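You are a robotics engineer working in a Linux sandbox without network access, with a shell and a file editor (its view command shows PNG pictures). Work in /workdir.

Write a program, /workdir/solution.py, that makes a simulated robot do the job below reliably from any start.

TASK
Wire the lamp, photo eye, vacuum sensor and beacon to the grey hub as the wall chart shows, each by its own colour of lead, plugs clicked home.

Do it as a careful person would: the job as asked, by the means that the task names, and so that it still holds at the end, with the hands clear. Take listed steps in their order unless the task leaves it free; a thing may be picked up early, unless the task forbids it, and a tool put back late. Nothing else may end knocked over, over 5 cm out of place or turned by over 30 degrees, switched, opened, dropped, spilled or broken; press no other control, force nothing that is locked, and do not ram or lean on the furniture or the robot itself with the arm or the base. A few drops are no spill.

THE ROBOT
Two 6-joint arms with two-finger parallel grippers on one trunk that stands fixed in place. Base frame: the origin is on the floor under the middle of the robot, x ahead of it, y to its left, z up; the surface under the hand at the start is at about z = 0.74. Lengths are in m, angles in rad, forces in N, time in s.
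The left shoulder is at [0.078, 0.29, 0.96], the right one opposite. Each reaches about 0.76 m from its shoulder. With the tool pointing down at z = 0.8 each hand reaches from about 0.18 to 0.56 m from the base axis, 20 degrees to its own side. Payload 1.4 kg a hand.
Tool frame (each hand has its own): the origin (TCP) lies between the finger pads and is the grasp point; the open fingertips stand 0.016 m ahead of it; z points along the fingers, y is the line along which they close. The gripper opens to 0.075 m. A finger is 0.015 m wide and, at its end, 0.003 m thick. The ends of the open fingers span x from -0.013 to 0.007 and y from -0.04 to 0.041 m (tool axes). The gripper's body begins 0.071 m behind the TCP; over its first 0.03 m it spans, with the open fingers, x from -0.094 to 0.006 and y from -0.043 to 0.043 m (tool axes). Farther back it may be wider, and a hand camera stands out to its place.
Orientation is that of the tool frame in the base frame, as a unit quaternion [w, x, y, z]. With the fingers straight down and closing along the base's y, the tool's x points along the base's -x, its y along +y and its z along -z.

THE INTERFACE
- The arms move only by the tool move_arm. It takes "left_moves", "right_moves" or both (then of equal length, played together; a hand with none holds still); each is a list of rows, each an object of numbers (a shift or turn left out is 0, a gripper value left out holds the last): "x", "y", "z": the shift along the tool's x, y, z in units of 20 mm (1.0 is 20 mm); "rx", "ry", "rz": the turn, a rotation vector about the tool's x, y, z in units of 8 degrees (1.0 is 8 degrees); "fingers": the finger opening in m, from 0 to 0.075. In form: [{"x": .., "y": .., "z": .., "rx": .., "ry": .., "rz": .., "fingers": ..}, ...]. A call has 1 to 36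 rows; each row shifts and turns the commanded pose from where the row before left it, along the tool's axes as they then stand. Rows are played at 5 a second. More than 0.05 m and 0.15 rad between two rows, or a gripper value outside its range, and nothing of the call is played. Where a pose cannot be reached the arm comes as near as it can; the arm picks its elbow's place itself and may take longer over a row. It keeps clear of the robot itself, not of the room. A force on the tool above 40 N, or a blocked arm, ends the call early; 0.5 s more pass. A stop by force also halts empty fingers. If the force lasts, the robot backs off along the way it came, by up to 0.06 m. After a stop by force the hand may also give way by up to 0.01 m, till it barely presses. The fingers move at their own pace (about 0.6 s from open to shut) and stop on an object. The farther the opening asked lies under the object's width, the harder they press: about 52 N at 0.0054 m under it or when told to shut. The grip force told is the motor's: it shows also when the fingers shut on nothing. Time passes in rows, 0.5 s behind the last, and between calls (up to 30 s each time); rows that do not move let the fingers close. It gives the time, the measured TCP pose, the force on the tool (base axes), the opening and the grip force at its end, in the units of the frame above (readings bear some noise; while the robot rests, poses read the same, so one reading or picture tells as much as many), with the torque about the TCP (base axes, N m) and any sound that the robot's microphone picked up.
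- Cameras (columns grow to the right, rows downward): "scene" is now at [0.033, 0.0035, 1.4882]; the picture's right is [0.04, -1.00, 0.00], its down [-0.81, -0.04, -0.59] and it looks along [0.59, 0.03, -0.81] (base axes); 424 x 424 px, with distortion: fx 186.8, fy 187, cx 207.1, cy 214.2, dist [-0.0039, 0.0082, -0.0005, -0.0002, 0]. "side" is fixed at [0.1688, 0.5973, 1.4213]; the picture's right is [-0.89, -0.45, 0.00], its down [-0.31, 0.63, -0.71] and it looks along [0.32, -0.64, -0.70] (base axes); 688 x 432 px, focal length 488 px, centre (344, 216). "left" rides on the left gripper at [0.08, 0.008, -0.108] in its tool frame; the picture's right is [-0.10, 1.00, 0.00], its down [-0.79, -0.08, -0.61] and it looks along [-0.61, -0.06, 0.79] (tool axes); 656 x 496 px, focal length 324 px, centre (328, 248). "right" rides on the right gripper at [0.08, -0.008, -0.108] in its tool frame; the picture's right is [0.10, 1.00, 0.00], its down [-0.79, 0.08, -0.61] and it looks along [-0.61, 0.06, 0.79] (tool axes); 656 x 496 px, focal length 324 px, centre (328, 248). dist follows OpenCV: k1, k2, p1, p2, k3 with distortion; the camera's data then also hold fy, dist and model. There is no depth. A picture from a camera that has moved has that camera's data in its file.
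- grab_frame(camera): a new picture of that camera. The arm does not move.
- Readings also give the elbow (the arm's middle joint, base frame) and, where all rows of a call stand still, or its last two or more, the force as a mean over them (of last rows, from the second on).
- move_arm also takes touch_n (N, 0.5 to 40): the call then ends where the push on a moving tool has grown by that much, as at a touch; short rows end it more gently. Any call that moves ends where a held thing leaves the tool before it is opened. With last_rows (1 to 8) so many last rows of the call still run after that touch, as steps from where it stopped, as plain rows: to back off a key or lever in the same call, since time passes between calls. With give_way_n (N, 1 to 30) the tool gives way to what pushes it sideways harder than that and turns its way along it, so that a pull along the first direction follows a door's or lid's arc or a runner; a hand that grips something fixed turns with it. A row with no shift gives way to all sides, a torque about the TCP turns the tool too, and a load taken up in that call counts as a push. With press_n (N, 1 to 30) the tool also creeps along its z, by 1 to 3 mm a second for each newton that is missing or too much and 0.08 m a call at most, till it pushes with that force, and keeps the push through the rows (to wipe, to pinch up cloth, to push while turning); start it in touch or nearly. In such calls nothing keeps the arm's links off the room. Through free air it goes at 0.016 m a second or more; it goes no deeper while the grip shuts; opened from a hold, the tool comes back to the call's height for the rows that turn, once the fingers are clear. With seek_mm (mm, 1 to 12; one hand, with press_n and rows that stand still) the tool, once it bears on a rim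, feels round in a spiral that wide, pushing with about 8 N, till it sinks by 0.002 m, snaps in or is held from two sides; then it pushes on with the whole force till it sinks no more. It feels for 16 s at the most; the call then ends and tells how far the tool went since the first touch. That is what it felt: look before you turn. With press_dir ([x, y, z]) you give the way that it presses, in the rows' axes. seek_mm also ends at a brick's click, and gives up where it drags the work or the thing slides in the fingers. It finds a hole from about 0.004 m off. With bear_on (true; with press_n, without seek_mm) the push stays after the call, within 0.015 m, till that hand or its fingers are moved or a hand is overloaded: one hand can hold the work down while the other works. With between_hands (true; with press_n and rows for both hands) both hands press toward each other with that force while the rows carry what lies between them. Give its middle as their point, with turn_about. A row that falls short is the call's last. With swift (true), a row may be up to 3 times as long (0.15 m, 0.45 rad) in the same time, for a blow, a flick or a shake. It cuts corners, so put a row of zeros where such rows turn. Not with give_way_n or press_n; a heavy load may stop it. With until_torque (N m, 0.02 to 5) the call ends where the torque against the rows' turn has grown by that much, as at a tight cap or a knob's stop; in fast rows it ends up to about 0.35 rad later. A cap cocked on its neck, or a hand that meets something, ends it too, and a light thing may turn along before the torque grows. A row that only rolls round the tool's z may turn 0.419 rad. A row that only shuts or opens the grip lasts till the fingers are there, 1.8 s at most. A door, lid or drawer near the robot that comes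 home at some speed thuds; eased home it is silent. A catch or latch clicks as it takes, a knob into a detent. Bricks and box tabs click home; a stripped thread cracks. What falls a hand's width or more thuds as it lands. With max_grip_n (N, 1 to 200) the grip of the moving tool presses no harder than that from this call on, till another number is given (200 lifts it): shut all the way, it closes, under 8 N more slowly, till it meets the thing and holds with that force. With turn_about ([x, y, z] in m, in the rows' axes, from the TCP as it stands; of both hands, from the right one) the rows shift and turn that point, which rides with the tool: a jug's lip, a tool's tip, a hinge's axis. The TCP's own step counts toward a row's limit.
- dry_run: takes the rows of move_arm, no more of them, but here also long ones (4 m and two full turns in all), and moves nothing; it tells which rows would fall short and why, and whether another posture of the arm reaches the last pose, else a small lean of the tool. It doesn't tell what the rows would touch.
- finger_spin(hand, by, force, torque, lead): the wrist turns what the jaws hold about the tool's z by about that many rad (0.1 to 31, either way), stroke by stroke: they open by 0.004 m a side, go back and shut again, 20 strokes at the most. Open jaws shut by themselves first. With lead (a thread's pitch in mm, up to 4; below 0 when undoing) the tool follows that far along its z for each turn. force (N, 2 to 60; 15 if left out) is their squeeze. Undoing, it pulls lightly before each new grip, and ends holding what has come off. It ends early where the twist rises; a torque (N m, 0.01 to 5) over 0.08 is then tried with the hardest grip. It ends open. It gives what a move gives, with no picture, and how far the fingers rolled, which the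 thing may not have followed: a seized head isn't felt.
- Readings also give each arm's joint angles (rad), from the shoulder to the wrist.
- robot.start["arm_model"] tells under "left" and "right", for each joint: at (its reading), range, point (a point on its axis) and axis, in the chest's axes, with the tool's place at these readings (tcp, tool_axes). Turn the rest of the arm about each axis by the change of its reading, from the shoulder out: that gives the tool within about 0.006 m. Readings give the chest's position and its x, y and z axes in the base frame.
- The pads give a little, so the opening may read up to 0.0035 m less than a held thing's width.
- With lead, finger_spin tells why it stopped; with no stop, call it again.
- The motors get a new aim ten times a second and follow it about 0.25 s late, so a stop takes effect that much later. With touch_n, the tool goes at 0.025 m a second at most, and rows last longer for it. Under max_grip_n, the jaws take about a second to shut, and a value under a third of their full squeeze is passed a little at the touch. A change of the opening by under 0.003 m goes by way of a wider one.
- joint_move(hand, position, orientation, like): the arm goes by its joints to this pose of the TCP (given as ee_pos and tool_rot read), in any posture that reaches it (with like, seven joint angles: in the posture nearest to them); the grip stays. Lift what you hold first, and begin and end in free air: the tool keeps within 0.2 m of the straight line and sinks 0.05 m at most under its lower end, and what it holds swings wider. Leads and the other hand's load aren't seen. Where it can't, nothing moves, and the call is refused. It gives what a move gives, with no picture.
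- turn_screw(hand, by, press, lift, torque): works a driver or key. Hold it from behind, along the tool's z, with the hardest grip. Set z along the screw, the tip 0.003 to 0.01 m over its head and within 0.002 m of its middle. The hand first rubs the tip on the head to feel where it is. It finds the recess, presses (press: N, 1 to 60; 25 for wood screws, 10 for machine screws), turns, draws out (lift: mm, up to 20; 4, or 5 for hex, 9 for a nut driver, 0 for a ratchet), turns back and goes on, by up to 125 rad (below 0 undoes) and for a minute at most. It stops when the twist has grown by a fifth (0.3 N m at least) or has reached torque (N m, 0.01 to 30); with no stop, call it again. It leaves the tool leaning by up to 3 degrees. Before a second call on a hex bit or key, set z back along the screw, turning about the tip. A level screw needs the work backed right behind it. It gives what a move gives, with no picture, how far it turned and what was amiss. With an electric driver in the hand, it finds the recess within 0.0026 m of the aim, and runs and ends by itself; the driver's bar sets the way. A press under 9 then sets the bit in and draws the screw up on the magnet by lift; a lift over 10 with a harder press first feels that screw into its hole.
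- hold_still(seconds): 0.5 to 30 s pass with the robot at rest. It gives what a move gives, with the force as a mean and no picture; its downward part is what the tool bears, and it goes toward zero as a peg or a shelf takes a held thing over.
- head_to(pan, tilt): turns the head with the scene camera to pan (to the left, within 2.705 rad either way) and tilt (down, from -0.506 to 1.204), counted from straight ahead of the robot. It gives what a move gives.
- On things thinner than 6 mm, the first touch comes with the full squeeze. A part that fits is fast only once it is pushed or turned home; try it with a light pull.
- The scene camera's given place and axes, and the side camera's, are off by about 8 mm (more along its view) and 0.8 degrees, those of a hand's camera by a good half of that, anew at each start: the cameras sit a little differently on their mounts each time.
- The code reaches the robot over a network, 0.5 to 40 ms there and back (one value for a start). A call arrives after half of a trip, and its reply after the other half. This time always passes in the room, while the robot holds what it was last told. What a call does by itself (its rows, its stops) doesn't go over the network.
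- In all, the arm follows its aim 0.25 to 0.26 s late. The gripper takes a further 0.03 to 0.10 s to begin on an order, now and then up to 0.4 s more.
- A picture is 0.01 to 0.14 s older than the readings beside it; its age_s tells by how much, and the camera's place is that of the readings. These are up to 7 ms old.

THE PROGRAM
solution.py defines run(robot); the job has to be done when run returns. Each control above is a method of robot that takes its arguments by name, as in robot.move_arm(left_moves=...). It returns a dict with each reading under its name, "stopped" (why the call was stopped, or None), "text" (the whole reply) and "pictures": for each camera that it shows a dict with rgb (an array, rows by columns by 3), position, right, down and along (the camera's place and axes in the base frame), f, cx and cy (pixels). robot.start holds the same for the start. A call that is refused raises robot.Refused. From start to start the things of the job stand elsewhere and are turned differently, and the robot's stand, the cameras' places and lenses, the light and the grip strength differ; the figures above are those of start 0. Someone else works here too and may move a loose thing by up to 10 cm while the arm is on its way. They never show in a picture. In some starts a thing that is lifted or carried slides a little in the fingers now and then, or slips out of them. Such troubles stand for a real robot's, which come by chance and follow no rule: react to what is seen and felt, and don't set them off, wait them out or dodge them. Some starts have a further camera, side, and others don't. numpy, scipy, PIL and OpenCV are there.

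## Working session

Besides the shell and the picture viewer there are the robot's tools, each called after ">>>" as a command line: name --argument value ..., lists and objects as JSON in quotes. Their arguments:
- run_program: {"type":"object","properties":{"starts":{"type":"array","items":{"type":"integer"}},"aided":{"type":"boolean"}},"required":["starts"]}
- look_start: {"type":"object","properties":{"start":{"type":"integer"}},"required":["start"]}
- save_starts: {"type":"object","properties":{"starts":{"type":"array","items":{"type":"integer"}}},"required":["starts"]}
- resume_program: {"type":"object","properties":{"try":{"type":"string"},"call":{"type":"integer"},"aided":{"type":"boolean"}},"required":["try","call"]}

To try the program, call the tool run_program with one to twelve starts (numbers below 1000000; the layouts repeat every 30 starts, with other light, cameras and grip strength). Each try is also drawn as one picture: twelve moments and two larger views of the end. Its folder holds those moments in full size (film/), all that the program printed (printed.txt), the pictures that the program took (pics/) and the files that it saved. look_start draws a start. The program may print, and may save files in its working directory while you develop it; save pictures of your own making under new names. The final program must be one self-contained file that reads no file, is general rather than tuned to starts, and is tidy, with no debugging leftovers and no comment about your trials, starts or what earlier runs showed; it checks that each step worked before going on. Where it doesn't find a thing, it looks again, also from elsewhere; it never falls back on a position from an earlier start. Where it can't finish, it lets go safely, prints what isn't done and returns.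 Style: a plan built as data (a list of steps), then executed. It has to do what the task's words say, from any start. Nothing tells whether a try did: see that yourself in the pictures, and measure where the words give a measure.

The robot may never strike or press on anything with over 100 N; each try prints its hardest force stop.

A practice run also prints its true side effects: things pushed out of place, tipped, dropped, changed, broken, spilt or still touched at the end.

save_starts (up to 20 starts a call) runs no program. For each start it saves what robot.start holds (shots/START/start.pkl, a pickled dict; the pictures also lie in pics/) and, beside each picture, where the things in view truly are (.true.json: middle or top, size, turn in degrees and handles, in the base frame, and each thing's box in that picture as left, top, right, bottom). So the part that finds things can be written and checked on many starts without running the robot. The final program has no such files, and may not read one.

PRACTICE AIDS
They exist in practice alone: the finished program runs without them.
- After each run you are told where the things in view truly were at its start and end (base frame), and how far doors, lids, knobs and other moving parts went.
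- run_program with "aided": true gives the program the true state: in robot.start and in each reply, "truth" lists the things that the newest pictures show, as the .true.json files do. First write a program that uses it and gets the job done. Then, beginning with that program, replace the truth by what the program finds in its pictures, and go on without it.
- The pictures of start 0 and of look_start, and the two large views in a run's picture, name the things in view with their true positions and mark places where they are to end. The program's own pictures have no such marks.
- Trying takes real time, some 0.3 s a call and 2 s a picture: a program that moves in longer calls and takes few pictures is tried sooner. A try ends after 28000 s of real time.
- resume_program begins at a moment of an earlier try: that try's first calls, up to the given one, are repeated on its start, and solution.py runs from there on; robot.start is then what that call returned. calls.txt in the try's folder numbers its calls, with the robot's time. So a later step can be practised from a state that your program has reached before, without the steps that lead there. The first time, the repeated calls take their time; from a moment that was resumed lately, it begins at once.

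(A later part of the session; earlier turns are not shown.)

View /tmp/f445.png

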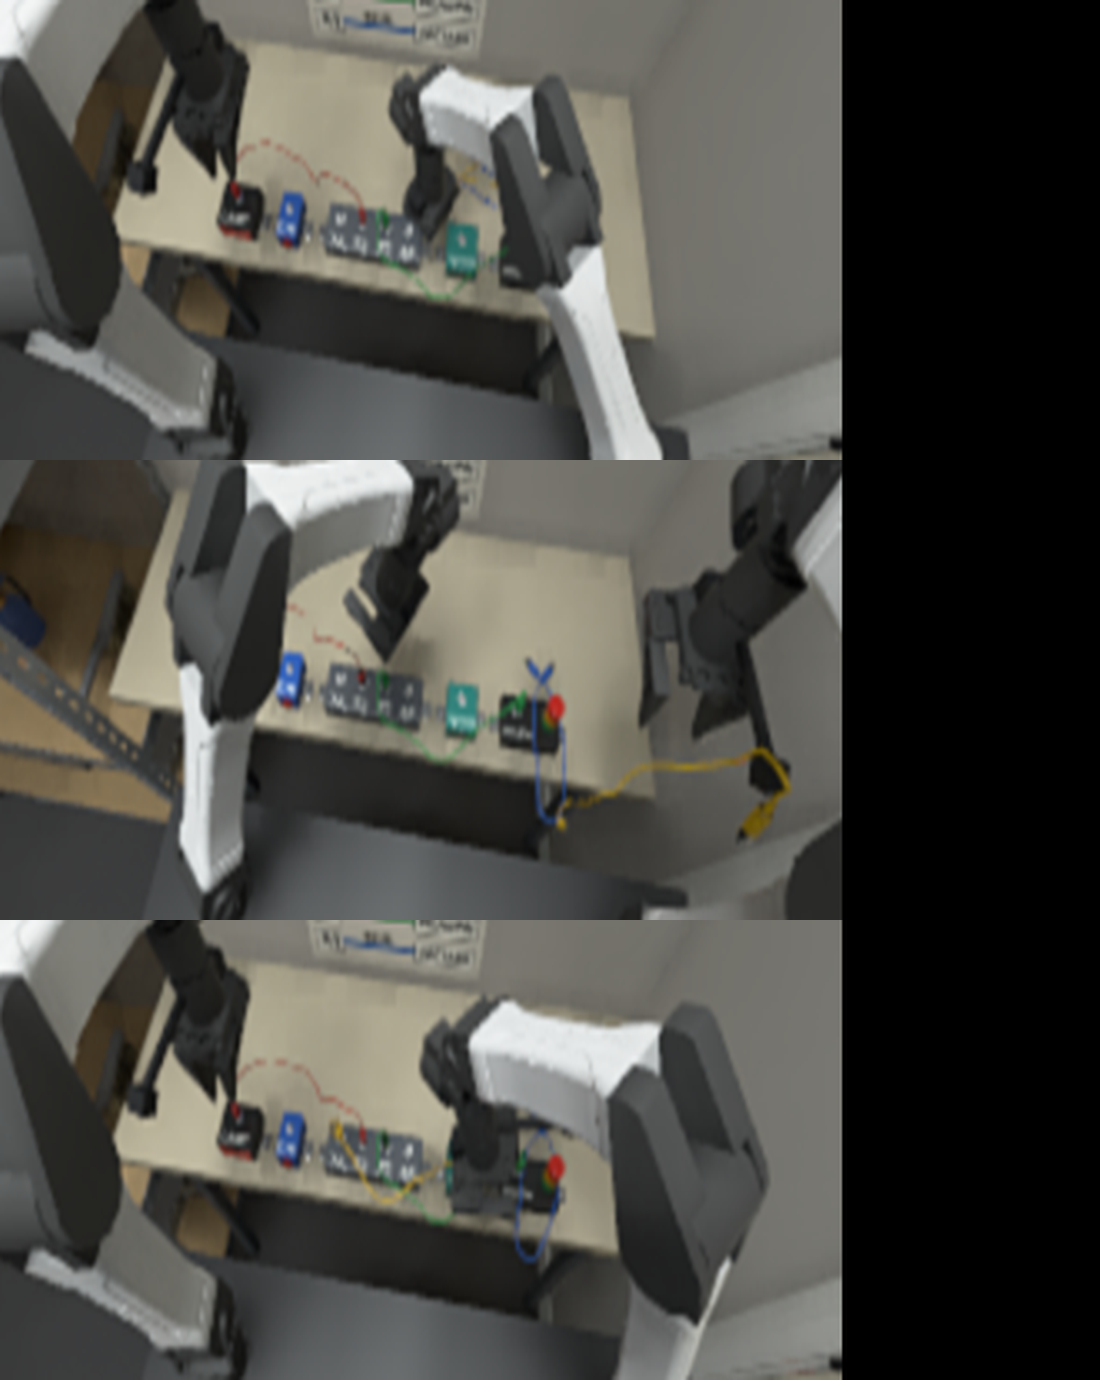

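```bash
cd /workdir; for d in runs/061_start*; do cmp -s solution.py $d/solution.py && echo "$d: same file, 'not done' lines: $(grep -cE 'not done|not finished' $d/printed.txt), setbacks: $(grep -c setback $d/printed.txt)"; done; python3 -c "import solution; print('imports, run =', solution.run)"
```

```text
runs/061_start434: same file, 'not done' lines: 0, setbacks: 0
runs/061_start435: same file, 'not done' lines: 0, setbacks: 5
runs/061_start436: same file, 'not done' lines: 0, setbacks: 2
runs/061_start437: same file, 'not done' lines: 0, setbacks: 1
runs/061_start438: same file, 'not done' lines: 0, setbacks: 4
runs/061_start439: same file, 'not done' lines: 0, setbacks: 1
runs/061_start440: same file, 'not done' lines: 0, setbacks: 2
runs/061_start441: same file, 'not done' lines: 0, setbacks: 0
runs/061_start442: same file, 'not done' lines: 0, setbacks: 3
runs/061_start443: same file, 'not done' lines: 0, setbacks: 0
runs/061_start444: same file, 'not done' lines: 0, setbacks: 15
runs/061_start445: same file, 'not done' lines: 0, setbacks: 10
imports, run = <function run at 0x7fa1ec3925c0>
```

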